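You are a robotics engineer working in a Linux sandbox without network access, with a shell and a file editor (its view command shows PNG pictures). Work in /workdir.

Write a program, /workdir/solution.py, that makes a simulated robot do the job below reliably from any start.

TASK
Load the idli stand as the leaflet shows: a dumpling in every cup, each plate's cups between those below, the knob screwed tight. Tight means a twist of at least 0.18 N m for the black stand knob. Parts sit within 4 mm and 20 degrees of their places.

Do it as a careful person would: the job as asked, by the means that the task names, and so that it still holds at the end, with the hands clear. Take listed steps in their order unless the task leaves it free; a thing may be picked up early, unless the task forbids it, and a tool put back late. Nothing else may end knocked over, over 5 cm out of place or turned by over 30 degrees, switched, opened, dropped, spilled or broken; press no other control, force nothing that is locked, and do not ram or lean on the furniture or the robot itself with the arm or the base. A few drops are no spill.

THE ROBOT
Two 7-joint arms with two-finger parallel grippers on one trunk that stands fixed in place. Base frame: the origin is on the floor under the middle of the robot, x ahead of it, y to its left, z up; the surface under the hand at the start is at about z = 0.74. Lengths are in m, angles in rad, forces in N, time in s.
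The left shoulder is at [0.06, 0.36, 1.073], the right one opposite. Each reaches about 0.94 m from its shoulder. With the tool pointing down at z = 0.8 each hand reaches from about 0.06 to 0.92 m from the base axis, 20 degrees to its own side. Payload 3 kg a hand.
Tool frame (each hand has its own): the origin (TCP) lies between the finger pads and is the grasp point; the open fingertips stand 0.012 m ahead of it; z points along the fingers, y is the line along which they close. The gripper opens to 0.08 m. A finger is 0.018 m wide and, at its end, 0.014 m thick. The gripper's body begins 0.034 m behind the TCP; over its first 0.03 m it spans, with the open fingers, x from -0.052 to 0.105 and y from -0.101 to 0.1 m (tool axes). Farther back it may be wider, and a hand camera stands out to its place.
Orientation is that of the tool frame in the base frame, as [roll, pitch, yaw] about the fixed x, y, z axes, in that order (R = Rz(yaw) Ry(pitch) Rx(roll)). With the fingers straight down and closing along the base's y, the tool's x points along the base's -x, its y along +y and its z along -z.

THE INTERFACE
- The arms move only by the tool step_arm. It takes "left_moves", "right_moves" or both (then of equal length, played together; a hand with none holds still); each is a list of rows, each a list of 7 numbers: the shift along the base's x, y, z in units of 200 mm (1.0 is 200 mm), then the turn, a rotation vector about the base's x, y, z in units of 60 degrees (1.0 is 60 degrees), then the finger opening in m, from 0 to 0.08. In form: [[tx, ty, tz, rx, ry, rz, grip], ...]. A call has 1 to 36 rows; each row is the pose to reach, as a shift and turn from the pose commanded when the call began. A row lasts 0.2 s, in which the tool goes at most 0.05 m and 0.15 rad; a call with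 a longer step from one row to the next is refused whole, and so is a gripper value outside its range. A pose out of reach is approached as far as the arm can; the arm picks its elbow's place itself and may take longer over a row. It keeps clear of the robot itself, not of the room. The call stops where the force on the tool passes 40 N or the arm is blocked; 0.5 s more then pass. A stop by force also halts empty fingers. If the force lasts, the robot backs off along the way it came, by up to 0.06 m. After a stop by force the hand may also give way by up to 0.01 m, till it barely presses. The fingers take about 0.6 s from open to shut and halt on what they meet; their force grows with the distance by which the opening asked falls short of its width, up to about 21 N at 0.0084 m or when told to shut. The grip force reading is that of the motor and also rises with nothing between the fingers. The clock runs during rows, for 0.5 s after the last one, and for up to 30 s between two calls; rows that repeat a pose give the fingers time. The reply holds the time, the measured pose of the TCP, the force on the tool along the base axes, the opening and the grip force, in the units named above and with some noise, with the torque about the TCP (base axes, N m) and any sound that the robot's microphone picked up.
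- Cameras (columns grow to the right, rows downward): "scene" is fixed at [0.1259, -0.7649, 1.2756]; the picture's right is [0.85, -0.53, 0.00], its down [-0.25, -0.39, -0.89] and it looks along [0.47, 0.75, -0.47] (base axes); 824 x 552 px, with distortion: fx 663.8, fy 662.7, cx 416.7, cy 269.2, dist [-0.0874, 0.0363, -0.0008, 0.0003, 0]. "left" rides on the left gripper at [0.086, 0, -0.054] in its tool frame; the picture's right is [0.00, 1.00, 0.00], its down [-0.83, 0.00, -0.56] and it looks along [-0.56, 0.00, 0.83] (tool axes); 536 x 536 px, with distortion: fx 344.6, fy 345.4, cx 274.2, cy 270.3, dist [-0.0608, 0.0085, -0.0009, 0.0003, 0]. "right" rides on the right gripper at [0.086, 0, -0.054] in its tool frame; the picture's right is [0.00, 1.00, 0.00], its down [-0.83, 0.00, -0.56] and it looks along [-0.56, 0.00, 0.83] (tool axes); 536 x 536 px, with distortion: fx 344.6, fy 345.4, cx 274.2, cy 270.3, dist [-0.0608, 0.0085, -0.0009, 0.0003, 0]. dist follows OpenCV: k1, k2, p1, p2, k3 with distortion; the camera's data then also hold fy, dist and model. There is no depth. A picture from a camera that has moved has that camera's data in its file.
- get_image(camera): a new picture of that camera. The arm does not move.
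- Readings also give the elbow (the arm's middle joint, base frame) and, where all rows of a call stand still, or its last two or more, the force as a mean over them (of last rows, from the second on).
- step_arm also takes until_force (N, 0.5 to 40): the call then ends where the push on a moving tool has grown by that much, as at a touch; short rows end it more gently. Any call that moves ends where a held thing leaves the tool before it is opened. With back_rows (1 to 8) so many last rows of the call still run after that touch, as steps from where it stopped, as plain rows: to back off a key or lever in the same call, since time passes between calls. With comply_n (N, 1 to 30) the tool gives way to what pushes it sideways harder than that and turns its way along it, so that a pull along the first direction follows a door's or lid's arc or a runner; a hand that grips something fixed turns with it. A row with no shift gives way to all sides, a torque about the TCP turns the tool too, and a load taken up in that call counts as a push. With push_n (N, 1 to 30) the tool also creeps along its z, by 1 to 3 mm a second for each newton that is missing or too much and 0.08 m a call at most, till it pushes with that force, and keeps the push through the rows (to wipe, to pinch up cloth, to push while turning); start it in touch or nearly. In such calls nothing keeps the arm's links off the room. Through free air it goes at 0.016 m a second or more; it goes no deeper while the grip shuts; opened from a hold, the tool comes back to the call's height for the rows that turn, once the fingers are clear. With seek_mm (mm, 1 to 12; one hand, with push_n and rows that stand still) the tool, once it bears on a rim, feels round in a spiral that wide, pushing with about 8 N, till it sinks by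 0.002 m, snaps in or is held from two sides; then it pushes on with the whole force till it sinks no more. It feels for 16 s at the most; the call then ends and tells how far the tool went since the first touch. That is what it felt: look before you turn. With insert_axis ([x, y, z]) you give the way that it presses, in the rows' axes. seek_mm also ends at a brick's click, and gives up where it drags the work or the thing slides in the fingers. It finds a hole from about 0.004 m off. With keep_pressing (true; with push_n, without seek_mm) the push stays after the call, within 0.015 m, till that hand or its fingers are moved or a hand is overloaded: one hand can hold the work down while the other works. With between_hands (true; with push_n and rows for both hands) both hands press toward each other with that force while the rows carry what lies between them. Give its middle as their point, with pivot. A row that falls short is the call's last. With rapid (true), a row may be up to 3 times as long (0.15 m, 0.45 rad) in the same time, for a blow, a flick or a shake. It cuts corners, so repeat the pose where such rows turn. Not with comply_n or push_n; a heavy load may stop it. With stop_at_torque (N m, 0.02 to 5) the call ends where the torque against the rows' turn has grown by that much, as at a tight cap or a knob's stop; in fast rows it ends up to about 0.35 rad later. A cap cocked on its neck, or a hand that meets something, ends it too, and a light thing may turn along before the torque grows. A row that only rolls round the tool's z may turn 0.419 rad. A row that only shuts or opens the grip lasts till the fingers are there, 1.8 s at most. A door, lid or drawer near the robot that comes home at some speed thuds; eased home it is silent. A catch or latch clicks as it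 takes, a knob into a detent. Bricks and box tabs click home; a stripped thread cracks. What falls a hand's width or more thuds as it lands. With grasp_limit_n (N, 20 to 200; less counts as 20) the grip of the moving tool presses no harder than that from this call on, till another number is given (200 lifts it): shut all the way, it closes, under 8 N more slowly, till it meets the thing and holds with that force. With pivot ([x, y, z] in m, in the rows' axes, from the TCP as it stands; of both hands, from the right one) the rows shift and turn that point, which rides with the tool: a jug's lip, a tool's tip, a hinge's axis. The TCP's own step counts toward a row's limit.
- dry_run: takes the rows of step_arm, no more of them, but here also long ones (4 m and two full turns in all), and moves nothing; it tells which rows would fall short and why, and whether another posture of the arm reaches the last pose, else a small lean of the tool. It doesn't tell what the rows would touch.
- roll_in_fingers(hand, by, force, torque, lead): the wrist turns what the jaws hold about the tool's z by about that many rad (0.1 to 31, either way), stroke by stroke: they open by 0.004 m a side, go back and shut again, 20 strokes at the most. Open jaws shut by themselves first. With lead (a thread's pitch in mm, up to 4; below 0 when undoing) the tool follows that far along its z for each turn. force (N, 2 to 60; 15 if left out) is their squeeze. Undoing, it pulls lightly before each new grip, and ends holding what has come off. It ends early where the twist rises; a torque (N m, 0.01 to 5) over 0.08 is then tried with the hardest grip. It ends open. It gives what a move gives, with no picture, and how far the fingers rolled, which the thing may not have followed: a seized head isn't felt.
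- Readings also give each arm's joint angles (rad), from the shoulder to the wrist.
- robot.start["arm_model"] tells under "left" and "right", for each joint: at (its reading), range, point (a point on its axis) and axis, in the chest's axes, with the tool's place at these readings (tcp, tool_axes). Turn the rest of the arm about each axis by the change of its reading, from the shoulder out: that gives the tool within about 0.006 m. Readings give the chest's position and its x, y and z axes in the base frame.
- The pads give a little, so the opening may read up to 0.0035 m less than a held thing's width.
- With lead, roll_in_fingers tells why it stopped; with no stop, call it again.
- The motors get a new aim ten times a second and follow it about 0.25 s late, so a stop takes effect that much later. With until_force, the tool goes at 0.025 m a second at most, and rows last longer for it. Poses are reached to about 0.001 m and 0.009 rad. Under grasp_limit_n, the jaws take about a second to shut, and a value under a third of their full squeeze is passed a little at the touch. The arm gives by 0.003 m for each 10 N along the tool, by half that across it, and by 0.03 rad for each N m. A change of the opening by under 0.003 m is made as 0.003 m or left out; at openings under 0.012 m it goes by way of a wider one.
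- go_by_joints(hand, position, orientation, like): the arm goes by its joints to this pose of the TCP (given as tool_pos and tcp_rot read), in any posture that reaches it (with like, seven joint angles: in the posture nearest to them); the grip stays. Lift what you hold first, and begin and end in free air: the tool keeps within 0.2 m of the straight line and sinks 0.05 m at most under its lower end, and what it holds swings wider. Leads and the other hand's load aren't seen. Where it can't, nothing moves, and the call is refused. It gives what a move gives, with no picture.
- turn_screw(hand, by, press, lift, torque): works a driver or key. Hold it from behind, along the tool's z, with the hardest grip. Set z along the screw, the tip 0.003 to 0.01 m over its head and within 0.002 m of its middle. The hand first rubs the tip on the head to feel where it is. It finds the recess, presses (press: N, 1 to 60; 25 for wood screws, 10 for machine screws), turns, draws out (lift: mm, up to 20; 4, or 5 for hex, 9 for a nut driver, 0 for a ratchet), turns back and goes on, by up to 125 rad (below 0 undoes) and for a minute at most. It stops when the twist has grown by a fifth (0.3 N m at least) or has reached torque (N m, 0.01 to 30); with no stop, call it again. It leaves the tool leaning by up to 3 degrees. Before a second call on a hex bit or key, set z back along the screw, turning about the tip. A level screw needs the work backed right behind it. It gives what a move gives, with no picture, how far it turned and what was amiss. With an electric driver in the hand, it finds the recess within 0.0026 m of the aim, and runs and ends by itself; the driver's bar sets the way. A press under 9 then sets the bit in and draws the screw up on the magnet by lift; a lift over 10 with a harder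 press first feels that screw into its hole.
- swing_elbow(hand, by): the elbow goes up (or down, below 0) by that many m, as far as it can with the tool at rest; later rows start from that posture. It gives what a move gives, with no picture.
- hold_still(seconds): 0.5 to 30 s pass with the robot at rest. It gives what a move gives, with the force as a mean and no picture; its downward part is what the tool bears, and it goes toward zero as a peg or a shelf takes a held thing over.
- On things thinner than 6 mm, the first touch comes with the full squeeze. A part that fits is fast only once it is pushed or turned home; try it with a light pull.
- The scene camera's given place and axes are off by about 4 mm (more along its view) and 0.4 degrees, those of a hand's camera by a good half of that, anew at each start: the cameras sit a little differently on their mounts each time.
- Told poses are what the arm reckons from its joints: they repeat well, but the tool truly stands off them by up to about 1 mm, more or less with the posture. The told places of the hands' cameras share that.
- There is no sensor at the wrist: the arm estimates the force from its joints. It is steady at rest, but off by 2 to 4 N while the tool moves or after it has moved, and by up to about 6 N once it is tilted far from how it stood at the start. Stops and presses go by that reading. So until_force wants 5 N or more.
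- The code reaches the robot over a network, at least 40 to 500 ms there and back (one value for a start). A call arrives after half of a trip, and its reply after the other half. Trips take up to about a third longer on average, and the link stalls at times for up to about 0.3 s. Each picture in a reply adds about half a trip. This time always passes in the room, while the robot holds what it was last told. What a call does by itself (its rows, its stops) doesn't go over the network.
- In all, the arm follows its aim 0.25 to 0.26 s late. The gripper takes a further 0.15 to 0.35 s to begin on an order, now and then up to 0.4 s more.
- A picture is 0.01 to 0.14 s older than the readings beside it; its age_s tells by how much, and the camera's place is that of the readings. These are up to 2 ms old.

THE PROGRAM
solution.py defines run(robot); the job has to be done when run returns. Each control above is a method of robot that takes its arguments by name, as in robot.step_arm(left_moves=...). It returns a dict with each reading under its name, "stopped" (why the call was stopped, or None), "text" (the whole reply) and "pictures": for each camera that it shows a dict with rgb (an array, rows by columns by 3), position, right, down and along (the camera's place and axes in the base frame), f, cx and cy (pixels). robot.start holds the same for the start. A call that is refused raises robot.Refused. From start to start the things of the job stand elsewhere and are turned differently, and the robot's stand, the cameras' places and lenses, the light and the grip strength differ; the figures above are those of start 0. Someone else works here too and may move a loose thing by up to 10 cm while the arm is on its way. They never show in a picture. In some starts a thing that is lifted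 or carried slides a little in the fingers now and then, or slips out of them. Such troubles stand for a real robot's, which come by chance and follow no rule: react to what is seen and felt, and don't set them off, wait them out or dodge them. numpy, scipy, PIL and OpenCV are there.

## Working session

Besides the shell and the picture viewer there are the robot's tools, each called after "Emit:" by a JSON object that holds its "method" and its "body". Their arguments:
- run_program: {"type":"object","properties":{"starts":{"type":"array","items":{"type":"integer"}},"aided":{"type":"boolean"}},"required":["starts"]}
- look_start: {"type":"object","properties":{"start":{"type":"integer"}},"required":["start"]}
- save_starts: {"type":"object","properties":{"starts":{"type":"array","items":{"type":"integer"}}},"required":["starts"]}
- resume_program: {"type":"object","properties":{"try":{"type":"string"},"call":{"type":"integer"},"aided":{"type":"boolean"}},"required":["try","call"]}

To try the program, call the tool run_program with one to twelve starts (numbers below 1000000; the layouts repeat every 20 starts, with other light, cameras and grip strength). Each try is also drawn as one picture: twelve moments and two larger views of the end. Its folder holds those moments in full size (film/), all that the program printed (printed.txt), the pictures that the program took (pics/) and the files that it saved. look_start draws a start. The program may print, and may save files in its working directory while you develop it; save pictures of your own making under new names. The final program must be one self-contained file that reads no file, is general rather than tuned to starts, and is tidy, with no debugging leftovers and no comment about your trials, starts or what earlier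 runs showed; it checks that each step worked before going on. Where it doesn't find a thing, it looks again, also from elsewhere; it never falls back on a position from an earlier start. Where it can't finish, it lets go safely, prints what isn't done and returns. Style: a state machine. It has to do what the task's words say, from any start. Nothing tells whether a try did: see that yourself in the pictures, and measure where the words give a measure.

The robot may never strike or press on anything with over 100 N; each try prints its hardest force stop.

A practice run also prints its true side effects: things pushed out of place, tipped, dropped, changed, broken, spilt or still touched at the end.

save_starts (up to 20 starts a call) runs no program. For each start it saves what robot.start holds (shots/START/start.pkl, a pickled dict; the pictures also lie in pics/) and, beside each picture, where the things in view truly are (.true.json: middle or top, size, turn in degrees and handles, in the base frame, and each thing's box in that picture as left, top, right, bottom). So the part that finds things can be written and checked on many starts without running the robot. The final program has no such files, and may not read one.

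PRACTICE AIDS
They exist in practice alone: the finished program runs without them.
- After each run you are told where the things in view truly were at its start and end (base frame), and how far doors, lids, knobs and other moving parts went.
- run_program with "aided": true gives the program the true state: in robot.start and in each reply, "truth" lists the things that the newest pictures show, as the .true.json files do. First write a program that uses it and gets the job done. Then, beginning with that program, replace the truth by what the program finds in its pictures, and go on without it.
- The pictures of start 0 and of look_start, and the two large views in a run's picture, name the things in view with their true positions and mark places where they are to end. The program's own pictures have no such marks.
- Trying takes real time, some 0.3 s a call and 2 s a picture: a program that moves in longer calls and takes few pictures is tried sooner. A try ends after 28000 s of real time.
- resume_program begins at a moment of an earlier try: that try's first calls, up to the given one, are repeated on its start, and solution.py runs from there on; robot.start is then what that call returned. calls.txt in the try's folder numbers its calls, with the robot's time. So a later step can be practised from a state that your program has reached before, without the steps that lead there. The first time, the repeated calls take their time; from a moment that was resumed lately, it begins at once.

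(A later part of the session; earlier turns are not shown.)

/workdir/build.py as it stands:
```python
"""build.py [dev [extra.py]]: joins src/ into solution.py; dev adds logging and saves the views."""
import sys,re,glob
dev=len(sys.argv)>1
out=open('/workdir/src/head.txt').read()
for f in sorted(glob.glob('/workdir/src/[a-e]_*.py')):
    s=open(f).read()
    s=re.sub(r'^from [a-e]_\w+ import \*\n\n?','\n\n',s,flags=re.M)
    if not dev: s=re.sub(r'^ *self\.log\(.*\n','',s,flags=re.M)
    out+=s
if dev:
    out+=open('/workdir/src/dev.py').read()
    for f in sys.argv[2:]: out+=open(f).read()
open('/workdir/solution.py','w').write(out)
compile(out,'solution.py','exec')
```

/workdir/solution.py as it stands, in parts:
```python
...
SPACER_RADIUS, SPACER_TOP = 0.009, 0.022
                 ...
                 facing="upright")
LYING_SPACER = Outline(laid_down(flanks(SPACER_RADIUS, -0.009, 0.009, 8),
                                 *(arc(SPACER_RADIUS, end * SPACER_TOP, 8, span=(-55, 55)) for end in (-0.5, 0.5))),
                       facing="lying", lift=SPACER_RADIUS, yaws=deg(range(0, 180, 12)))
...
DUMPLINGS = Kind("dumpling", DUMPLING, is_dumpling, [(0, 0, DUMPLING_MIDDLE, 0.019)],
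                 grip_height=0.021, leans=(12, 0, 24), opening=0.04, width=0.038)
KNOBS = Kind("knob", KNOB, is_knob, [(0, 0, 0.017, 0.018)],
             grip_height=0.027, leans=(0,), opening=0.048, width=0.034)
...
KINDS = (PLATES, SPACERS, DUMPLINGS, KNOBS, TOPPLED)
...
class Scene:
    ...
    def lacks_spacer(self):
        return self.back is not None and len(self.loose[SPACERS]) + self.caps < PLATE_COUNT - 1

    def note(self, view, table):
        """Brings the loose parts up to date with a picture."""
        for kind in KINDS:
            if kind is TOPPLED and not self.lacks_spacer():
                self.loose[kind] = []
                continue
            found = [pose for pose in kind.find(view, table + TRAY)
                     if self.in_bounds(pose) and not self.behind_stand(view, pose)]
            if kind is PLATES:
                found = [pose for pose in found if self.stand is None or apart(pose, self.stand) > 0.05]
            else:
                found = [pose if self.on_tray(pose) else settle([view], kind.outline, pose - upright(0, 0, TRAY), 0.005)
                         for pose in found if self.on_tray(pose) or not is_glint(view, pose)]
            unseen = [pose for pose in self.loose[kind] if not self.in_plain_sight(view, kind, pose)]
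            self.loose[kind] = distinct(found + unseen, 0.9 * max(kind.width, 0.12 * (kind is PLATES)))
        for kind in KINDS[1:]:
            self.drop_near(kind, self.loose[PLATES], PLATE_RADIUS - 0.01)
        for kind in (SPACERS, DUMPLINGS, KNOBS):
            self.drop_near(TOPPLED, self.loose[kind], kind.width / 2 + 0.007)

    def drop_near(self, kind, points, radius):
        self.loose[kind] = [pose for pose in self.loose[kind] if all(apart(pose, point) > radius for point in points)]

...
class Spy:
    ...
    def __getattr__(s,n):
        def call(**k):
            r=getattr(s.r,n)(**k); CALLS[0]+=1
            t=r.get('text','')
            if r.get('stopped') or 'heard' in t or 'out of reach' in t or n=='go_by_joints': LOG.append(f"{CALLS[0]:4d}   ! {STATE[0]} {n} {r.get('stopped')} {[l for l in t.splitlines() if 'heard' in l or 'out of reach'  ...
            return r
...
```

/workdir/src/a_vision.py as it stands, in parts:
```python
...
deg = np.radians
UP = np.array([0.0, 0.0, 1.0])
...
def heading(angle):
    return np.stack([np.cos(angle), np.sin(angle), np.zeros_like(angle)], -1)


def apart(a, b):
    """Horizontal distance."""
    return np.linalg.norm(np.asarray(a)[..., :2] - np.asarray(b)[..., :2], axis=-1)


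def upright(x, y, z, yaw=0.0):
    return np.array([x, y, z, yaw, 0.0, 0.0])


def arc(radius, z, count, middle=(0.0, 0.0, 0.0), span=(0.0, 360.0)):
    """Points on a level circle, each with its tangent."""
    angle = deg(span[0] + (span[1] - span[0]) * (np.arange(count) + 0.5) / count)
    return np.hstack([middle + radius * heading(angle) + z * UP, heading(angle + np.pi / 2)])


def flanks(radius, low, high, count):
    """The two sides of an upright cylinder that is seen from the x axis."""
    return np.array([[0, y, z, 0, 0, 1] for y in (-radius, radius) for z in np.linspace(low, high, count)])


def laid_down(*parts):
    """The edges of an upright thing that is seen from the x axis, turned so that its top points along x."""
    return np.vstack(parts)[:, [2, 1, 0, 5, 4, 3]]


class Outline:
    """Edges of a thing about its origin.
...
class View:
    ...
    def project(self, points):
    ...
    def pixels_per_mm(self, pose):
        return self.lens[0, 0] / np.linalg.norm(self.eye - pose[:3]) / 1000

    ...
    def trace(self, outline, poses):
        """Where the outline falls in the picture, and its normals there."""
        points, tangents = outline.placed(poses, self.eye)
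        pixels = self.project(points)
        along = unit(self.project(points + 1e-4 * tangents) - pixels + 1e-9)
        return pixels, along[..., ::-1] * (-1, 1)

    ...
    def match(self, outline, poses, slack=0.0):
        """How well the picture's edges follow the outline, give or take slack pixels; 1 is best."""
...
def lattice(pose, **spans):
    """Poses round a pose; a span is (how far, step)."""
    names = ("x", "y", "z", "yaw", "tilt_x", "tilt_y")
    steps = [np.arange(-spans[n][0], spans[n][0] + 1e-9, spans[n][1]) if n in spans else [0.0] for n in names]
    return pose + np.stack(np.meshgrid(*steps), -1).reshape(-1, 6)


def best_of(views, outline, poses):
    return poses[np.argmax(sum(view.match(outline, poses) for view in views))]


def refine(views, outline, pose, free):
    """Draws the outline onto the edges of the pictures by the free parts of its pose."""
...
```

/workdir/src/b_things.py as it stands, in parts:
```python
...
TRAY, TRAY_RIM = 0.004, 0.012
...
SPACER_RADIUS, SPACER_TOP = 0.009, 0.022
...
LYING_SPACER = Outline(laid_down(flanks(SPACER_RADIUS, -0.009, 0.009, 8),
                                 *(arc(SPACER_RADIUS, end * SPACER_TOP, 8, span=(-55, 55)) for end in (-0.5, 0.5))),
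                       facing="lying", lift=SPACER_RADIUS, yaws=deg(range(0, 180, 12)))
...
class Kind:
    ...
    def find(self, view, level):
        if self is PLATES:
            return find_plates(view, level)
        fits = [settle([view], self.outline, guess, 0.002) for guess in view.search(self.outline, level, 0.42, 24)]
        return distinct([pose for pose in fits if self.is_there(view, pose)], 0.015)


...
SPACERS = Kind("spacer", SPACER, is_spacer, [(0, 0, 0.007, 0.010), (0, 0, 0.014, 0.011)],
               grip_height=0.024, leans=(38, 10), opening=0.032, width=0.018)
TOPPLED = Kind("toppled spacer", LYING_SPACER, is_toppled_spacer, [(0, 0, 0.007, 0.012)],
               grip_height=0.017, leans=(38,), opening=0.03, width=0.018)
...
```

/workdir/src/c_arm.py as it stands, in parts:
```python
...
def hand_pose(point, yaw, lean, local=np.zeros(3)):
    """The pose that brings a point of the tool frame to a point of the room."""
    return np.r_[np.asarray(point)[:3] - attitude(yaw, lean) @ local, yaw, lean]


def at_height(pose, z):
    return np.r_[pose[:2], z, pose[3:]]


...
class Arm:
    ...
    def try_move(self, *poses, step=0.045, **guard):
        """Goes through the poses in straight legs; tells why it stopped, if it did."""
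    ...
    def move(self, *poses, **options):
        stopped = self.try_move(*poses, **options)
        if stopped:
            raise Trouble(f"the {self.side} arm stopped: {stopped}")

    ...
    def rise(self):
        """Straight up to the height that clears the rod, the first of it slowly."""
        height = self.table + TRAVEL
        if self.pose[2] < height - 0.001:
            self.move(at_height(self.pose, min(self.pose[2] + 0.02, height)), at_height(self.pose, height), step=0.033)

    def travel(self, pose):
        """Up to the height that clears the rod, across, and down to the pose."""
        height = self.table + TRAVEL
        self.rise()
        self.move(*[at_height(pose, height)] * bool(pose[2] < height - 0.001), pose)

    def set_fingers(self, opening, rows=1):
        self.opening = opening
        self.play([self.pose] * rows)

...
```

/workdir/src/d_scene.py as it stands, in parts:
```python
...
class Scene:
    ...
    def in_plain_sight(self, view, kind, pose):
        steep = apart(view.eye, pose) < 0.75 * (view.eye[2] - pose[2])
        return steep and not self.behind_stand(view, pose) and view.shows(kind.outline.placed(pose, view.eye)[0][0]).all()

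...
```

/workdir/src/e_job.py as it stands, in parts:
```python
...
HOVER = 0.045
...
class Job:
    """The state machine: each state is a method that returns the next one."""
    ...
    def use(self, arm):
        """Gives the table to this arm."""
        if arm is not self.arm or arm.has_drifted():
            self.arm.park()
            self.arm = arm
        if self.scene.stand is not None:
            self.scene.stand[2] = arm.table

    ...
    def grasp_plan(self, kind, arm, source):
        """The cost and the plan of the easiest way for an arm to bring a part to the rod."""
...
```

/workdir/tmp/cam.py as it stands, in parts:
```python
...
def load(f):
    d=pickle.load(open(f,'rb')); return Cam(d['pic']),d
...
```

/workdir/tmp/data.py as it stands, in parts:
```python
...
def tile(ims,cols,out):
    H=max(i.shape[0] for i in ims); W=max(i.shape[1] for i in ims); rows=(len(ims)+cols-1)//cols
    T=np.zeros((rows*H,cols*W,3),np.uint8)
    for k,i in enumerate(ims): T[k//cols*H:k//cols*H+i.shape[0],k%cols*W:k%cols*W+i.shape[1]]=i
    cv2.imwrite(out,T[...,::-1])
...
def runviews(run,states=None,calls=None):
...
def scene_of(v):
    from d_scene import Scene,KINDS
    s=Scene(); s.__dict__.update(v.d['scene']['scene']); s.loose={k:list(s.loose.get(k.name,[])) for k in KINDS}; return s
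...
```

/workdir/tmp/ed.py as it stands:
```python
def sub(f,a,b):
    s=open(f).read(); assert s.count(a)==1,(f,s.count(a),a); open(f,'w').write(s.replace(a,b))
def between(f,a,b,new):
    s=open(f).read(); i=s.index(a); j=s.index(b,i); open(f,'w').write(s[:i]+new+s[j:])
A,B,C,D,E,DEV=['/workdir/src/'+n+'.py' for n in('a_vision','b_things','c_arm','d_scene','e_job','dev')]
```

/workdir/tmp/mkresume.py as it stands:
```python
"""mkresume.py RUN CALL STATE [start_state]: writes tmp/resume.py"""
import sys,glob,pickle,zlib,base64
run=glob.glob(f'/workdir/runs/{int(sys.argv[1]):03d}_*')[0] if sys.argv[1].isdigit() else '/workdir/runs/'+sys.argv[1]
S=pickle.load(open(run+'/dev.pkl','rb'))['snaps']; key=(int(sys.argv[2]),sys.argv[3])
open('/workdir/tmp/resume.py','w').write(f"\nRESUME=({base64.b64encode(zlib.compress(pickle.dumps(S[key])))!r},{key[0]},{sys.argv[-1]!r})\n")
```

```bash
cd /workdir; cut -c1-210 runs/039_start4/log.txt | head -90
```

```text
 458 survey {'plate': 1, 'spacer': 0, 'dumpling': 3, 'knob': 1, 'toppled spacer': 0} [0.483 0.159 0.74] 0.6433
 460 inspect None dz -0.4598 yaw -0.7696 at [484 161] [0.796] [0.818 0.792 0.898] off [1.28 1.51 0.332] collar 0.1008 knob 0.3127 1110
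 460 q right [0.368 0.375 0.604 1.68 -0.209 1.29 0.154]
 460 TROUBLE approach: no spacer is seen where it can be gripped
 477 survey {'plate': 1, 'spacer': 0, 'dumpling': 3, 'knob': 1, 'toppled spacer': 1} [0.483 0.159 0.74] 0.6433
 479 inspect None dz -0.2975 yaw -0.4589 at [484 161] [0.899] [0.783 0.921 0.809] off [1.12 1.25 0.134] collar 0.08997 knob 0.1828 1110
 479 q left [0.307 -0.271 0.105 2.42 -0.037 1.12 -0.45]
 481 approach toppled spacer left [0.312 0.397 0.744 -0.104] [-5 38] -5 None
 481 TROUBLE approach: the toppled spacer is not where it was
 499 survey {'plate': 1, 'spacer': 0, 'dumpling': 3, 'knob': 1, 'toppled spacer': 0} [0.483 0.159 0.74] 0.6433
 501 inspect None dz -0.5957 yaw -0.7592 at [484 161] [0.802] [0.814 0.763 0.898] off [1.34 1.61 0.356] collar 0.1855 knob 0.3308 1110
 501 q right [0.489 0.351 0.459 1.68 -0.155 1.29 0.113]
 504 approach toppled spacer left [0.314 0.396 0.744 -0.2] [-10 38] -10 [0.0271 -5.5 -0.26 3.23e+03]
 508 grip toppled spacer 0.016 0 35.4 [314 391 760]
 508 down toppled spacer 0.016 0 35.4 0.8 [-0.319 0.231 -0.347]
 509 standup [0.364 0.366 0.761] [-110 -25] 0.6108
 511 down [-0.419 0.531 0.253] -0.3 0.016
 524   ! survey go_by_joints None []
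 532 survey {'plate': 1, 'spacer': 1, 'dumpling': 3, 'knob': 1, 'toppled spacer': 0} [0.483 0.159 0.74] 0.6433
 534 inspect None dz -0.3859 yaw -0.7407 at [484 161] [0.821] [0.785 0.805 0.892] off [1.19 1.32 0.327] collar 0.1405 knob 0.3358 1110
 534 q right [0.539 0.342 0.401 1.68 -0.131 1.28 0.101]
 537 approach spacer left [0.364 0.366 0.744 0] [-5 38] -5 [-0.387 0.0848 -0.26 0]
 541 grip spacer 0.0166 0 35 [363 367 768]
 541 down spacer 0.0166 0 35 1.8 [-0.312 0.318 -0.0468]
 544 load spacer [0.234 -0.0723 -0.433] [0 0 0] [0.836]
 544 rod True [-1.16 0.995] [0.287 0.158] [0.352] [0.943]
 548 poke [0.0707 -0.432 -9.87] [2.5, -1.4, 0.1]
 549 down True [-0.169 0.0341 -0.371] None [1.9, -0.7, 1.4]
 554 inspect spacer dz -0.613 yaw -0.466 at [483 161] [0.898] [0.827 0.92 0.811] off [1.19 1.2 0.131] collar 0.7471 knob 0.02461 1111
 554 q left [0 -0.3 0.393 2.42 0.059 1.12 -0.538]
 557 approach plate right [0.367 -0.184 0.742 0.288] [100 38] 143 [1.27 4.41 2.82 -6.04]
 561 grip plate 0.0182 0 35 [367 -180 775]
 561 down plate 0.0182 0 35 1.6 [-0.692 -0.0301 0.827]
 564 load plate [0.0666 0.361 -0.405] [-0.276 0.333 -0.951] [0.706]
 564 rod True [0.484 -0.751] [1.14 -0.185] [0.579] [0.633]
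 568 poke [0.0975 0.461 -9.92] [0.6, 3.0, -2.1]
 569 down True [-0.498 -0.3 -0.298] None [-1.4, 3.6, -1.7]
 574 inspect plate dz -0.2952 yaw 59.75 at [485 162] [0.789] [0.274 0.185 0.292] off [0 0 0] collar 0.07045 knob 0.1283 0000
 574 q right [0.387 0.419 0.567 1.53 -0.37 1.3 -1.24]
 576 approach dumpling right [0.416 -0.053 0.744 0] [40 12] 40 [0.273 0.964 0 0]
 581 grip dumpling 0.0358 0.0363 2.4 5.8 [0.632 0.0362 1.79]
 584 held 0.7115 0.0352 0.9 [-2.14 -2.43]
 584 cup 0 0.002403 [50 0] [-0.792 -1.31 0]
 591 inspect dumpling dz -1.229 yaw 60.28 at [485 161] [0.786] [0.805 0.118 0.193] off [2.1 0 0] collar 0.04481 knob 0.2879 1000
 591 q right [0.574 0.342 0.396 1.59 -0.03 1.33 0.791]
 593 approach dumpling right [0.565 -0.0491 0.744 0] [30 12] 30 [1.32 1.42 0 0]
 598   ! grip step_arm stopped in row 8 (right hand): the force on the tool changed by as much as was asked; the commanded pose now lies on the row's line, as far along as the tool got []
 598 TROUBLE grip: the fingers met something on the way down to the dumpling
 618 survey {'plate': 0, 'spacer': 0, 'dumpling': 2, 'knob': 1, 'toppled spacer': 0} [0.484 0.163 0.74] 0.6433
 620 inspect None dz -0.5476 yaw 60.58 at [485 162] [0.746] [0.838 0.0289 0.213] off [1.89 0 0] collar 0.2768 knob 0.3644 1000
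 620 q left [-0.038 -0.353 0.457 2.35 0.218 1.25 0.295]
 622 approach dumpling left [0.572 0.401 0.744 0] [5 12] 5 [-1.13 -0.748 0 0]
 627   ! grip step_arm stopped in row 8 (left hand): the force on the tool changed by as much as was asked; the commanded pose now lies on the row's line, as far along as the tool got []
 628 grip dumpling 0.0355 0.0363 1.3 2.9 [-0.101 0.345 1.45]
 631 held 0.6681 0.0352 1.4 [2.28 -1.77]
 631 cup 2 0.002837 [-30 22] [-1.15 0 0]
 638 inspect dumpling dz -1.377 yaw 59.93 at [486 161] [0.806] [0.853 0.229 0.848] off [1.69 0 0.625] collar 0.2331 knob 0.2896 1010
 638 q left [0 -0.356 0.414 2.35 0.175 1.25 0.147]
 641 approach dumpling right [0.566 -0.0492 0.744 0] [-10 12] -10 [0.286 1.09 0.26 0]
 646   ! grip step_arm stopped in row 8 (right hand): the force on the tool changed by as much as was asked; the commanded pose now lies on the row's line, as far along as the tool got []
 647 grip dumpling 0.0352 0.036 1.5 4.5 [-0.318 -0.599 2.09]
 650 held 0.7142 0.0349 1.1 [-2.84 -1.04]
 650 cup 1 0.0328 [35 0] [-0.542 -0.305 0]
 657 inspect dumpling dz -0.3855 yaw 59.69 at [485 161] [0.868] [0.804 0.909 0.874] off [1.59 0.484 0.197] collar 0.1672 knob 0.2234 1110
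 657 q right [0.578 0.34 0.391 1.58 -0.031 1.34 0.792]
 659 approach knob right [0.324 0.0106 0.744 0] [55 0] 55 [1.98 -0.268 0 0]
 663 grip knob 0.0326 0 35.3 [325 9.7 772]
 663 down knob 0.0326 0 35.3 4.2 [-0.797 -0.633 0.793]
 666 rod True [-0.801 -0.472] [0.859 1.49] [0.473] [0.171]
 670   ! screw_on step_arm stopped in row 3 (right hand): the force on the tool changed by as much as was asked; the commanded pose now lies on the row's line, as far along as the tool got []
 671   ! screw_on step_arm stopped in row 2 (right hand): the force on the tool changed by as much as was asked; the commanded pose now lies on the row's line, as far along as the tool got []
 671 poke [-0.107 0.115 -1.5] [0.9, -0.4, 1.8]
 675   ! screw_on step_arm stopped in row 3 (right hand): the force on the tool changed by as much as was asked; the commanded pose now lies on the row's line, as far along as the tool got []
 676   ! screw_on step_arm stopped in row 2 (right hand): the force on the tool changed by as much as was asked; the commanded pose now lies on the row's line, as far along as the tool got []
 676 poke [-0.507 0.0151 -0.899] [-0.4, 0.6, 2.0]
 680   ! screw_on step_arm stopped in row 3 (right hand): the force on the tool changed by as much as was asked; the commanded pose now lies on the row's line, as far along as the tool got []
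 681   ! screw_on step_arm stopped in row 2 (right hand): the force on the tool changed by as much as was asked; the commanded pose now lies on the row's line, as far along as the tool got []
 681 poke [-0.37 -0.814 -1.1] [-0.3, -0.3, 2.2]
 685   ! screw_on step_arm stopped in row 3 (right hand): the force on the tool changed by as much as was asked; the commanded pose now lies on the row's line, as far along as the tool got []
 686   ! screw_on step_arm stopped in row 2 (right hand): the force on the tool changed by as much as was asked; the commanded pose now lies on the row's line, as far along as the tool got []
 686 poke [0.302 -0.353 -0.899] [-0.3, 0.0, 2.7]
 690   ! screw_on step_arm stopped in row 3 (right hand): the force on the tool changed by as much as was asked; the commanded pose now lies on the row's line, as far along as the tool got []
 691   ! screw_on step_arm stopped in row 1 (right hand): the force on the tool changed by as much as was asked; the commanded pose now lies on the row's line, as far along as the tool got []
 691 poke [1.43 -0.582 -4.2] [1.8, -3.6, 2.6]
 697   ! screw_on roll_in_fingers the twist at the wrist rose to the torque asked for []
 697 rolled [485 162 933] the twist at the wrist rose to the torque asked for
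 700 inspect None dz -0.4577 yaw 58.41 at [485 162] [0.785] [0.743 0.646 0.874] off [2.05 0.752 0.831] collar 0.03475 knob 0.7998 1111
 732 idle right 100 0.016 0.04013 [0.03 0 0.01 0.07 0.04 0.01 -0.01 -0.01 0.04 0.1 0 0.04 0.06 0.05 0.02 -0.02 -0.06 0.03 -0.02 0.08 -0.06 0 0.03 -0.03 0.06 -0.02 0.08 0 -0.01 -0.03]
 735 grip knob 0.0326 0 34.7 [485 162 930]
 737 twist 0.124 0.124 930.3 16.1 0.0326
```

View /workdir/runs/039_start4/film.png

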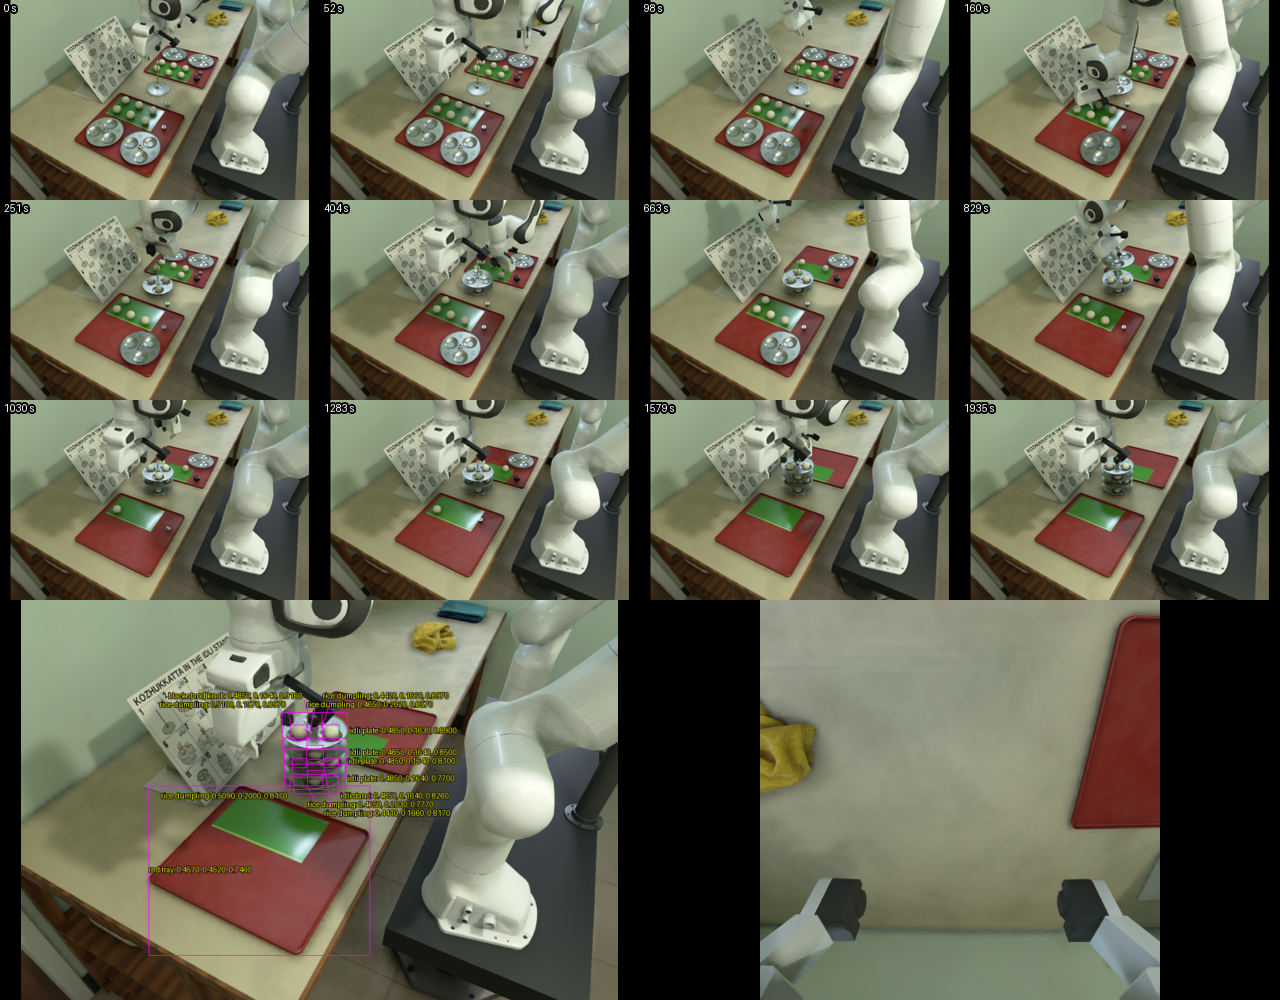

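```bash
cd /workdir; ls runs/039_start4 runs/038_start11; cat tmp/x2.py; echo; cut -c1-220 runs/038_start11/log.txt | head -50; echo; cut -c1-220 runs/037_start11/log.txt | head -40
```

```text
runs/038_start11:
calls.txt
dev.pkl
film
film.png
log.txt
pics
printed.txt
solution.py

runs/039_start4:
calls.txt
dev.pkl
film
film.png
log.txt
pics
printed.txt
solution.py
def exp(self):
    load,arm,scene=self.load,self.arm,self.scene; R=self.robot
    arm.read(R.hold_still(seconds=0.5))
    def truth():
        return min([t for t in R.get_image(camera=arm.side).get('truth',[]) if 'dump' in t['name']],key=lambda c:apart(c['centre'],arm.pos))
    def rel():
        t=truth(); return ((np.array(t['centre'])-arm.pos)@attitude(arm.pose[3],0)*1e3).round(1),t['yaw'],t['tilt']
    g=load.grasp; top=at_height(g,g[2]+0.028)
    arm.move(top); arm.feel_down(g); arm.close_softly(0.038); self.log(arm.gap,*rel())
    for dz in (0.02,0.05,0.08,0.11,0.14,0.17,0.2):
        s=arm.try_move(at_height(g,g[2]+dz)); self.log('up',dz,arm.gap,arm.squeeze,*rel())
    for k in range(3):
        arm.try_move(at_height(g,g[2]+0.005)); arm.rise(); self.log('again',arm.gap,arm.squeeze,*rel())
Job.exp=exp

 365 0.0363 [-1.6 -0.8 4] -87 0
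 367 up 0.02 0.0363 0.2 [-1.9 -1 3.7] -87 0
 369 up 0.05 0.0361 0.2 [-0.9 -1.4 3.6] -87 0
 371 up 0.08 0.0361 0 [-1.2 -0.6 4.1] -87 0
 373 up 0.11 0.0363 0.5 [-1.2 -1 4.4] -87 0
 375 up 0.14 0.0363 0.1 [-1.2 -0.8 3.6] -87 0
 377 up 0.17 0.0361 0.3 [-2 -0.9 3.7] -87 0
 379 up 0.2 0.0361 0.2 [-1.9 -1.1 4.3] -87 0
 382 again 0.0363 0.6 [-0.3 -0.6 8.4] -85 2
 385 again 0.0363 0.6 [-0.2 -0.3 8.2] -85 1
 388 again 0.0363 0.7 [-1.1 -1.1 8.8] -85 1
cpu 0

 359 grasp [479 297 765 -175 209] [-10 12] {'name': 'rice dumpling', 'centre': [0.48, 0.297, 0.761], 'size': [0.038, 0.038, 0.034], 'yaw': -88.0, 'tilt': 0, 'foot_top_z': [0.744, 0.778]}
 362 down [-1.5 -0.1 4.5] -88 0
 370 36.3/0.3 36.3/0.3 36.3/0.6 36.3/0.0 [-1.7 -1.1 4.6] -87 0
 372 up 0.004 36.3/0.4 [-1 -1.2 4.8] -87 0
 374 up 0.008 36.3/0.2 [-1.4 -1.3 4.3] -87 0
 376 up 0.012 36.3/0.5 [-1.7 -1.1 5] -87 0
 379 wait 36.3/0.5 36.3/0.4 [-1.7 -1.1 5] -87 0
 402 slide 35 0 0 35.2/0.1 [-0.3 1.4 1 0.5 0.8 3.1 2.1 1.7 1.5 1 2.5] 35.5/1.2 35.7/1.5 35.7/1.2 [0.2 -1.5 4.9] -85 0
 405    up 35.7/1.0 35.7/0.9 [1.2 -0.5 5.2] -85 0
 428 slide 35 0.0015 0 35.5/0.0 [0.3 0.9 0.1 0.6 0.3 1.1 3.2 1.8 1.1 1.6 1.2] 35.9/1.7 35.7/0.7 35.7/0.5 [-0.4 -0.4 4.5] -85 0
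 431    up 35.7/1.2 35.7/0.7 [-0.5 -0.5 4.9] -85 0
 454 slide 35 0 15 34.8/0.0 [1.2 -0.2 0.4 2.3 2.1 3.5 5 6.6 3.4 0.7 1] 35.3/1.1 35.3/1.2 35.3/1.3 [-0.2 -1.3 4.9] -85 0
 457    up 35.3/0.9 35.3/1.5 [0.2 -0.4 5.1] -85 0
 480 slide 35 -0.0015 15 35.3/0.0 [0.7 1.2 3.6 0 -0.4 0.7 1.2 3.7 2.8 1.3 1.4] 35.9/0.9 35.7/0.8 35.7/1.2 [-0.4 -0.4 4.8] -84 0
 483    up 35.7/1.0 35.7/0.6 [0.1 -0.4 5.1] -84 0
 506 slide 34 0 15 33.8/0.1 [1.1 0.9 0.4 1.9 2.8 3.4 4.8 4.3 0.3 2.8 2.3] 35.7/0.8 35.5/1.2 35.5/0.5 [-0.9 -1.2 4.2] -83 0
 509    up 35.5/1.1 35.5/1.1 [-0.5 -1.1 4.3] -83 0
cpu 1
```

```bash
cd /workdir/tmp; cat > t44.py <<'EOF'
from t40 import *
ims=[]
for v in runviews('039_start4'):
    if v.d['call']>510: break
    g=upright(0.313,0.394,v.table+TRAY,0)
    u=v.project(g[:3]+0.009*UP)
    if not (10<u[0]<526 and 10<u[1]<526): continue
    p=best_of([v],LYING_SPACER,lattice(g,x=(0.01,0.001),y=(0.014,0.001),yaw=(deg(24),deg(6))))
    p=refine([v],LYING_SPACER,p,[0,1,3]); s=scene_of(v)
    F=TOPPLED.find(v,v.table+TRAY)
    print(v.d['call'],v.d['state'],p[:2].round(4),np.degrees(p[3]).round(1),v.match(LYING_SPACER,p).round(2),v.match(LYING_SPACER,p,slack=.5*v.pixels_per_mm(p)).round(2),'ppm %.2f'%v.pixels_per_mm(p),s.in_plain_sight(v,TOPPLED,p),[f[:2].round(3) for f in F])
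    im=v.picture['rgb'].copy(); r=int(25*v.pixels_per_mm(p)); c=cv2.getRectSubPix(im,(2*r,2*r),(float(u[0]),float(u[1]))); k=240/(2*r)
    c=cv2.resize(c,(240,240),interpolation=cv2.INTER_CUBIC)
    for w in v.trace(LYING_SPACER,p)[0][0]: cv2.circle(c,tuple(((w-u)*k+120).astype(int).tolist()),1,(0,255,255),-1)
    cv2.putText(c,str(v.d['call']),(5,15),0,0.5,(255,255,0),1); ims.append(c)
tile(ims,6,'m.png')
EOF
python t44.py
```

```text
443 survey [0.3124 0.392 ] -5.0 [0.89] [0.91] ppm 0.85 True [array([0.312, 0.392])]
460 inspect [0.3132 0.3958] -9.9 [0.76] [0.81] ppm 0.68 False []
471 survey [0.3124 0.392 ] -5.4 [0.88] [0.91] ppm 0.85 True [array([0.312, 0.392])]
481 approach [0.3124 0.3915] -5.9 [0.61] [0.85] ppm 2.09 True []
484 survey [0.3124 0.3916] -5.6 [0.91] [0.94] ppm 0.85 True [array([0.312, 0.392])]
501 inspect [0.3136 0.3954] -9.0 [0.81] [0.84] ppm 0.68 False [array([0.314, 0.396])]
504 approach [0.3138 0.3909] -5.9 [0.85] [0.93] ppm 2.09 True [array([0.314, 0.391])]
```

View /workdir/tmp/m.png

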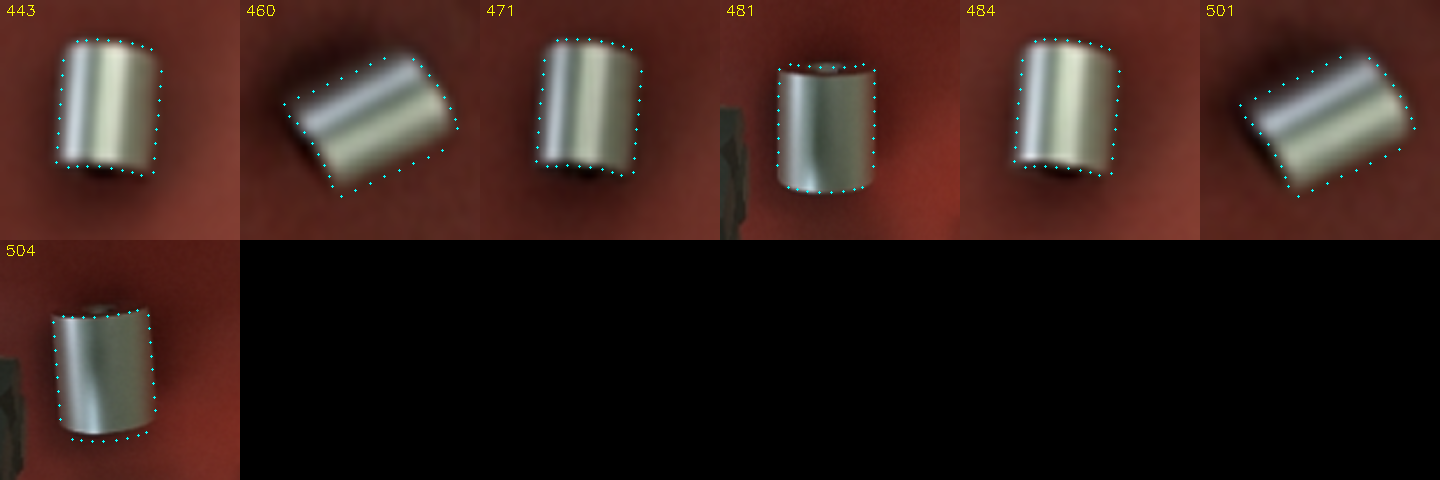

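```bash
cd /workdir/tmp; cat > t45.py <<'EOF'
from t40 import *
def mk(L,R=SPACER_RADIUS): return Outline(laid_down(flanks(R, -0.008, 0.008, 8),*(arc(R, end * L, 8, span=(-55, 55)) for end in (-0.5, 0.5))),facing="lying", lift=SPACER_RADIUS)
for v in runviews('039_start4'):
    if v.d['call']>510: break
    g=upright(0.313,0.394,v.table+TRAY,0); s=scene_of(v)
    u=v.project(g[:3]+0.009*UP)
    r=[]
    if (0<u[0]<536 and 0<u[1]<536):
      for L,R in((.019,.009),(.02,.009),(.021,.009),(.022,.009),(.02,.0086),(.021,.0086)):
        O=mk(L,R); p=best_of([v],O,lattice(g,x=(0.006,0.001),y=(0.008,0.001),yaw=(deg(18),deg(6)))); p=refine([v],O,p,[0,1,3]); r.append(v.match(O,p)[0].round(2))
    print(v.d['call'],v.d['state'],u.round(),r,[p[:3].round(3) for p in s.loose[TOPPLED]],[s.in_plain_sight(v,TOPPLED,p) for p in s.loose[TOPPLED]],[p[:2].round(3) for p in s.loose[SPACERS]])
EOF
python t45.py
```

```text
443 survey [251. 118.] [np.float64(0.78), np.float64(0.88), np.float64(0.92), np.float64(0.94), np.float64(0.88), np.float64(0.92)] [] [] []
445 survey [251. -35.] [] [array([0.312, 0.392, 0.744])] [np.False_] []
447 survey [540. -27.] [] [array([0.312, 0.392, 0.744])] [np.False_] []
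449 survey [528. 122.] [np.float64(0.64), np.float64(0.82), np.float64(0.85), np.float64(0.88), np.float64(0.79), np.float64(0.85)] [array([0.312, 0.392, 0.744])] [np.False_] []
452 survey [893. 125.] [] [array([0.312, 0.397, 0.744])] [np.False_] []
454 survey [901. -29.] [] [] [] []
456 survey [751. -21.] [] [] [] []
458 survey [721. 125.] [] [] [] []
460 inspect [504. 286.] [np.float64(0.63), np.float64(0.73), np.float64(0.79), np.float64(0.84), np.float64(0.75), np.float64(0.82)] [] [] []
462 survey [893. 127.] [] [] [] []
464 survey [901. -27.] [] [] [] []
466 survey [751. -20.] [] [] [] []
468 survey [722. 125.] [] [] [] []
471 survey [251. 118.] [np.float64(0.75), np.float64(0.86), np.float64(0.92), np.float64(0.93), np.float64(0.88), np.float64(0.92)] [] [] []
473 survey [251. -35.] [] [array([0.312, 0.392, 0.744])] [np.False_] []
475 survey [539. -28.] [] [array([0.312, 0.392, 0.744])] [np.False_] []
477 survey [529. 121.] [np.float64(0.69), np.float64(0.77), np.float64(0.81), np.float64(0.84), np.float64(0.79), np.float64(0.84)] [array([0.312, 0.392, 0.744])] [np.False_] []
479 inspect [ 302. -116.] [] [array([0.312, 0.397, 0.744])] [np.False_] []
481 approach [270. 378.] [np.float64(0.62), np.float64(0.94), np.float64(0.97), np.float64(0.7), np.float64(0.94), np.float64(0.97)] [array([0.312, 0.397, 0.744])] [np.True_] []
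484 survey [251. 117.] [np.float64(0.77), np.float64(0.87), np.float64(0.93), np.float64(0.94), np.float64(0.89), np.float64(0.93)] [] [] []
486 survey [249. -36.] [] [array([0.312, 0.392, 0.744])] [np.False_] []
488 survey [539. -29.] [] [array([0.312, 0.392, 0.744])] [np.False_] []
490 survey [528. 120.] [np.float64(0.7), np.float64(0.8), np.float64(0.84), np.float64(0.87), np.float64(0.8), np.float64(0.84)] [array([0.312, 0.392, 0.744])] [np.False_] []
493 survey [893. 128.] [] [array([0.313, 0.397, 0.744])] [np.False_] []
495 survey [901. -24.] [] [] [] []
497 survey [751. -20.] [] [] [] []
499 survey [720. 127.] [] [] [] []
501 inspect [504. 287.] [np.float64(0.61), np.float64(0.69), np.float64(0.76), np.float64(0.81), np.float64(0.77), np.float64(0.83)] [] [] []
504 approach [271. 373.] [np.float64(0.6), np.float64(0.94), np.float64(0.97), np.float64(0.85), np.float64(0.94), np.float64(0.97)] [array([0.314, 0.396, 0.744])] [np.True_] []
```

```bash
cd /workdir; cat > tmp/p2.py <<'EOF'
from ed import *
sub(B,"flanks(SPACER_RADIUS, -0.009, 0.009, 8)","flanks(SPACER_RADIUS, -0.008, 0.008, 8)")
sub(B,"*(arc(SPACER_RADIUS, end * SPACER_TOP, 8, span=(-55, 55)) for end in (-0.5, 0.5))),","*(arc(SPACER_RADIUS, end, 8, span=(-55, 55)) for end in (-0.0105, 0.0105))),")
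sub(D,'''        for kind in KINDS:
            if kind is TOPPLED and not self.lacks_spacer():
                self.loose[kind] = []
                continue
''','''        for kind in KINDS if self.lacks_spacer() else KINDS[:-1]:
''')
sub(D,'''        for kind in (SPACERS, DUMPLINGS, KNOBS):
            self.drop_near(TOPPLED, self.loose[kind], kind.width / 2 + 0.007)
''','''        for kind in KINDS[1:-1]:
            self.drop_near(TOPPLED, self.loose[kind], kind.width / 2 + 0.007)
        if not self.lacks_spacer():
            self.loose[TOPPLED] = []
''')
sub(DEV,'''{[l for l in t.splitlines() if 'heard' in l or 'out of reach' in l]}")''','''{[l for l in t.splitlines() if 'heard' in l or 'out of reach' in l]} {[(r[h+'_contact_force'],r[h+'_finger_gap'],r[h+'_gripper_force'],r[h+'_tool_pos'][2]) for h in ('left','right') if h+'_moves' in k]}".replace("the commanded pose now lies on the row's line, as far along as the tool got",'').replace('the force on the tool ',''))''')
EOF
PYTHONPATH=tmp python tmp/p2.py; python - <<'EOF'
import pickle
D=pickle.load(open('/workdir/runs/039_start4/dev.pkl','rb')); print([k for k in D['snaps'] if 570<k[0]<660])
EOF
head -3 runs/039_start4/calls.txt; grep -n "slide\|def " runs/037_start11/solution.py | tail -8; sed -n '/^def exp/,$p' runs/037_start11/solution.py | cut -c1-260 | head -40
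```

```text
[(572, 'inspect'), (574, 'approach'), (576, 'grip'), (582, 'fill_cup'), (586, 'release'), (589, 'inspect'), (591, 'approach'), (593, 'grip'), (598, 'recover'), (601, 'survey'), (618, 'inspect'), (620, 'approach'), (622, 'grip'), (629, 'fill_cup'), (633, 'release'), (636, 'inspect'), (638, 'approach'), (641, 'grip'), (648, 'fill_cup'), (652, 'release'), (655, 'inspect'), (657, 'approach'), (659, 'grip')]
1 2.9 s step_arm
2 4.6 s go_by_joints
3 6.1 s step_arm
1323:    def g(self):
1329:def restore(robot,blob,calls):
1341:def run(robot):
1354:def exp(self):
1357:    def st(n=3):
1361:    def truth():
1363:    def rel():
1376:        self.log('slide',P,off,dyaw,a,np.array(F),st(2),*rel())
def exp(self):
    load,arm,scene=self.load,self.arm,self.scene; R=self.robot
    arm.read(R.hold_still(seconds=0.5))
    def st(n=3):
        o=[(arm.gap*1e3,arm.squeeze,'!'*bool(arm.reply['stopped']))]
        for k in range(n): arm.set_fingers(arm.opening,1); o.append((arm.gap*1e3,arm.squeeze,'!'*bool(arm.reply['stopped'])))
        return ' '.join('%.1f/%.1f%s'%x for x in o)
    def truth():
        return min([t for t in R.get_image(camera=arm.side).get('truth',[]) if 'dump' in t['name']],key=lambda c:apart(c['centre'],arm.pos))
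    def rel():
        t=truth(); return ((np.array(t['centre'])-arm.pos)@attitude(arm.pose[3],0)*1e3).round(1),t['yaw'],t['tilt']
    g=load.grasp; top=at_height(g,g[2]+0.028)
    self.log('grasp',g*1e3,np.degrees(g[3:]),truth())
    arm.move(top); arm.feel_down(g); self.log('down',*rel()); arm.close_softly(0.038); self.log(st(3),*rel())
    for dz in (0.004,0.008,0.012):
        arm.try_move(at_height(g,g[2]+dz)); self.log('up',dz,st(0),*rel())
    R.hold_still(seconds=5); self.log('wait',st(1),*rel())
    arm.try_move(g); arm.loosen(); arm.move(top)
    for P,off,dyaw in ((35,0,0),(35,0.0015,0),(35,0,15),(35,-0.0015,15),(34,0,15)):
        t=truth(); h=hand_pose(np.r_[t['centre'][:2],g[2]]+off*heading(g[3]+np.pi/2),g[3]+deg(dyaw),g[4]); arm.move(at_height(h,top[2]))
        arm.set_fingers(0.045); arm.set_fingers(P/1e3); arm.set_fingers(arm.opening); arm.opening=arm.gap+0.0015; a=st(0); F=[]
        for z in np.arange(0.02,-0.001,-0.002): arm.try_move(at_height(h,h[2]+z)); F.append(arm.lift)
        self.log('slide',P,off,dyaw,a,np.array(F),st(2),*rel())
        arm.try_move(at_height(h,h[2]+0.012)); self.log('   up',st(1),*rel())
        arm.try_move(h); arm.set_fingers(0.046); arm.set_fingers(0.046); arm.move(at_height(h,top[2]))
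Job.exp=exp

RESUME=(b'eJylvQ9w3Vd+3ff+CCBDyiJrijaXsRRRKEmYZCEp2HReUuNeB5tYGwvdidRmmGQUb95K5HINrYRIenWW67gonLewaEwwqJGwcJG0KDIcj+limDqqUXWvpCJRlLJwZdXbwjuzVQajjgwPbAQe5O3Ab/eNiy/uPd9zZup1M5OdSeZj7nv3fr/nd8/3p5X0zp184O9P1SqH//k784Mzfa+9cO3la/OH+NIrr7xWcOKl5uvX5v/G/Ez/axPNF6
```

```bash
cd /workdir; cat > tmp/x3.py <<'EOF'
def exp(self):
    arm,scene=self.arms[0],self.scene; R=self.robot; self.use(arm)
    def truth(p):
        return min([t for t in R.get_image(camera=arm.side).get('truth',[]) if 'dump' in t['name']],key=lambda c:apart(c['centre'],p))
    D=sorted([d for d in scene.loose[DUMPLINGS] if d[1]>scene.stand[1]],key=lambda d:(round(d[1],2),d[0]))
    for d,F in zip(D,(8,12,16,21,27,35)):
        g=hand_pose(d[:3]+0.05*UP,0,0); arm.opening=0.0; arm.travel(at_height(g,g[2]+0.03)); arm.move(g); t=truth(d); self.log('before',F,t)
        o=[]
        for z in np.arange(0.048,0.02,-0.001):
            arm.try_move(at_height(g,d[2]+z)); o.append((round((arm.pos[2]-d[2]-0.012)*1e3,1),arm.lift))
            if arm.lift>F: break
        R.hold_still(seconds=1); self.log(o); arm.move(at_height(g,g[2]+0.03)); self.log('after',truth(d))
    arm.rise()
Job.exp=exp
EOF
python - <<'EOF'
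import pickle
D=pickle.load(open('/workdir/runs/036_start4/dev.pkl','rb')); print([k for k in D['snaps'] if k[0]<110])
EOF
```

```text
[(0, 'start'), (2, 'calibrate'), (14, 'calibrate'), (28, 'survey'), (46, 'inspect'), (48, 'approach'), (52, 'grip'), (57, 'sight'), (59, 'thread'), (64, 'release'), (67, 'inspect'), (69, 'approach'), (72, 'grip'), (79, 'fill_cup'), (83, 'release'), (86, 'inspect'), (88, 'approach'), (91, 'grip'), (98, 'fill_cup'), (102, 'release'), (105, 'inspect'), (107, 'approach')]
```

```bash
cd /workdir; cat > tmp/x3.py <<'EOF'
def exp(self):
    scene=self.scene; R=self.robot
    def truth(p):
        return min([t for t in R.get_image(camera=arm.side).get('truth',[]) if 'dump' in t['name']],key=lambda c:apart(c['centre'],p))
    arm=self.arm
    mine=lambda a:sorted([d for d in scene.loose[DUMPLINGS] if (d[1]>scene.stand[1])==(a.side=='left')],key=lambda d:(round(d[1],2),d[0]))
    D=mine(arm)
    for n,(d,(P,step)) in enumerate(zip(D,((34.8,.0025),(34.8,.001),(35.4,.0025),(35.4,.001),(34.8,.005),(35.8,.0025)))):
        cost,load=self.grasp_plan(DUMPLINGS,arm,d); g=load.grasp; arm.opening=0.04; arm.travel(at_height(g,g[2]+HOVER)); t=truth(d)
        for off,dy in((0,0),(0.0012,0),(0,15)):
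            t=truth(d); h=hand_pose(np.r_[t['centre'][:2],g[2]]+off*heading(g[3]+np.pi/2),g[3]+deg(dy),g[4]); arm.move(at_height(h,g[2]+0.028))
            arm.set_fingers(P/1e3); arm.set_fingers(P/1e3); pre=arm.gap; arm.opening=arm.gap+0.0014; arm.try_move(at_height(h,h[2]+0.016)); o=[]
            for k in range(3):
                s=arm.try_move(h,step=step,until_force=10); o.append((bool(s),round((arm.pos[2]-h[2])*1e3,1),arm.lift,arm.gap))
                if not s: break
            arm.try_move(at_height(h,h[2]+0.02)); t=truth(d); self.log('wedge',P,step,off,dy,pre,o,'up',arm.gap,arm.squeeze,round((arm.pos[2]-t['centre'][2])*1e3,1))
            arm.try_move(at_height(h,h[2]+0.001)); arm.set_fingers(0.045); arm.set_fingers(0.045); arm.move(at_height(h,g[2]+HOVER))
    arm=[a for a in self.arms if a is not arm][0]; self.use(arm)
    for d,F in zip(mine(arm),(8,12,16,21,27,35)):
        g=hand_pose(d[:3]+0.05*UP,0,0); arm.opening=0.0; arm.travel(at_height(g,g[2]+0.03)); t=truth(d); g[:2]=t['centre'][:2]; arm.move(g); self.log('before',F,t)
        o=[]
        for z in np.arange(0.047,0.02,-0.0012):
            arm.try_move(at_height(g,d[2]+z)); o.append((round(float(arm.pos[2]-d[2]-0.012)*1e3,1),arm.lift))
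            if arm.lift>F: break
        R.hold_still(seconds=1); self.log(o); arm.move(at_height(g,g[2]+0.03)); self.log('after',truth(d))
    arm.rise()
Job.exp=exp
EOF
python tmp/mkresume.py 036_start4 48 approach exp && python build.py dev tmp/x3.py tmp/resume.py && echo ok
```

```text
ok
```

Emit:
{"method": "resume_program", "body": {"try": "036_start4", "call": 48, "aided": true}}

```text
start 4: the program ran to its end; ended at 544 s after 402 calls; force stops 0; side effects: dumpling broken; dumpling broken; dumpling broken; picture: runs/040_start4/film.png
truly, at the start (base frame, m): idli stand middle [0.485, 0.162, 0.826], turned -93.0 degrees; idli plate middle [0.37, 0.526, 0.756], turned -90.0 degrees; rice dumpling middle [0.422, 0.399, 0.761], turned -90.0 degrees; rice dumpling middle [0.497, 0.399, 0.761], turned -40.0 degrees; rice dumpling middle [0.572, 0.399, 0.761], turned 10.0 degrees; steel spacer middle [0.332, 0.397, 0.754], turned -90.0 degrees; idli plate middle [0.368, -0.18, 0.756], turned -73.0 degrees; rice dumpling middle [0.417, -0.052, 0.761], turned -68.0 degrees; rice dumpling middle [0.492, -0.05, 0.761], turned -18.0 degrees; rice dumpling middle [0.567, -0.048, 0.761], turned 32.0 degrees; steel spacer middle [0.327, -0.052, 0.754], turned -88.0 degrees; idli plate middle [0.544, 0.526, 0.756], turned -60.0 degrees; rice dumpling middle [0.422, 0.329, 0.761], turned -50.0 degrees; rice dumpling middle [0.497, 0.329, 0.761], turned 0.0 degrees; rice dumpling middle [0.572, 0.329, 0.761], turned 50.0 degrees; steel spacer middle [0.383, 0.256, 0.75], turned 165.0 degrees
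truly, at the end (base frame, m): idli stand middle [0.485, 0.162, 0.826], turned -93.0 degrees; idli plate middle [0.37, 0.526, 0.756], turned -90.0 degrees; rice dumpling middle [0.42, 0.4, 0.761], turned -94.0 degrees; rice dumpling middle [0.496, 0.398, 0.761], turned -39.0 degrees; rice dumpling middle [0.571, 0.399, 0.761], turned 11.0 degrees; steel spacer middle [0.332, 0.397, 0.754], turned -90.0 degrees; idli plate middle [0.37, -0.179, 0.756], turned -74.0 degrees; rice dumpling middle [0.418, -0.05, 0.753], turned -68.0 degrees; rice dumpling middle [0.493, -0.049, 0.754], turned -19.0 degrees; rice dumpling middle [0.568, -0.048, 0.754], turned 31.0 degrees; steel spacer middle [0.328, -0.051, 0.754], turned -89.0 degrees; idli plate middle [0.544, 0.526, 0.756], turned -60.0 degrees; rice dumpling middle [0.421, 0.331, 0.761], turned -50.0 degrees; rice dumpling middle [0.495, 0.331, 0.761], turned 7.0 degrees; rice dumpling middle [0.572, 0.332, 0.761], turned 50.0 degrees; steel spacer middle [0.383, 0.256, 0.75], turned 165.0 degrees
```

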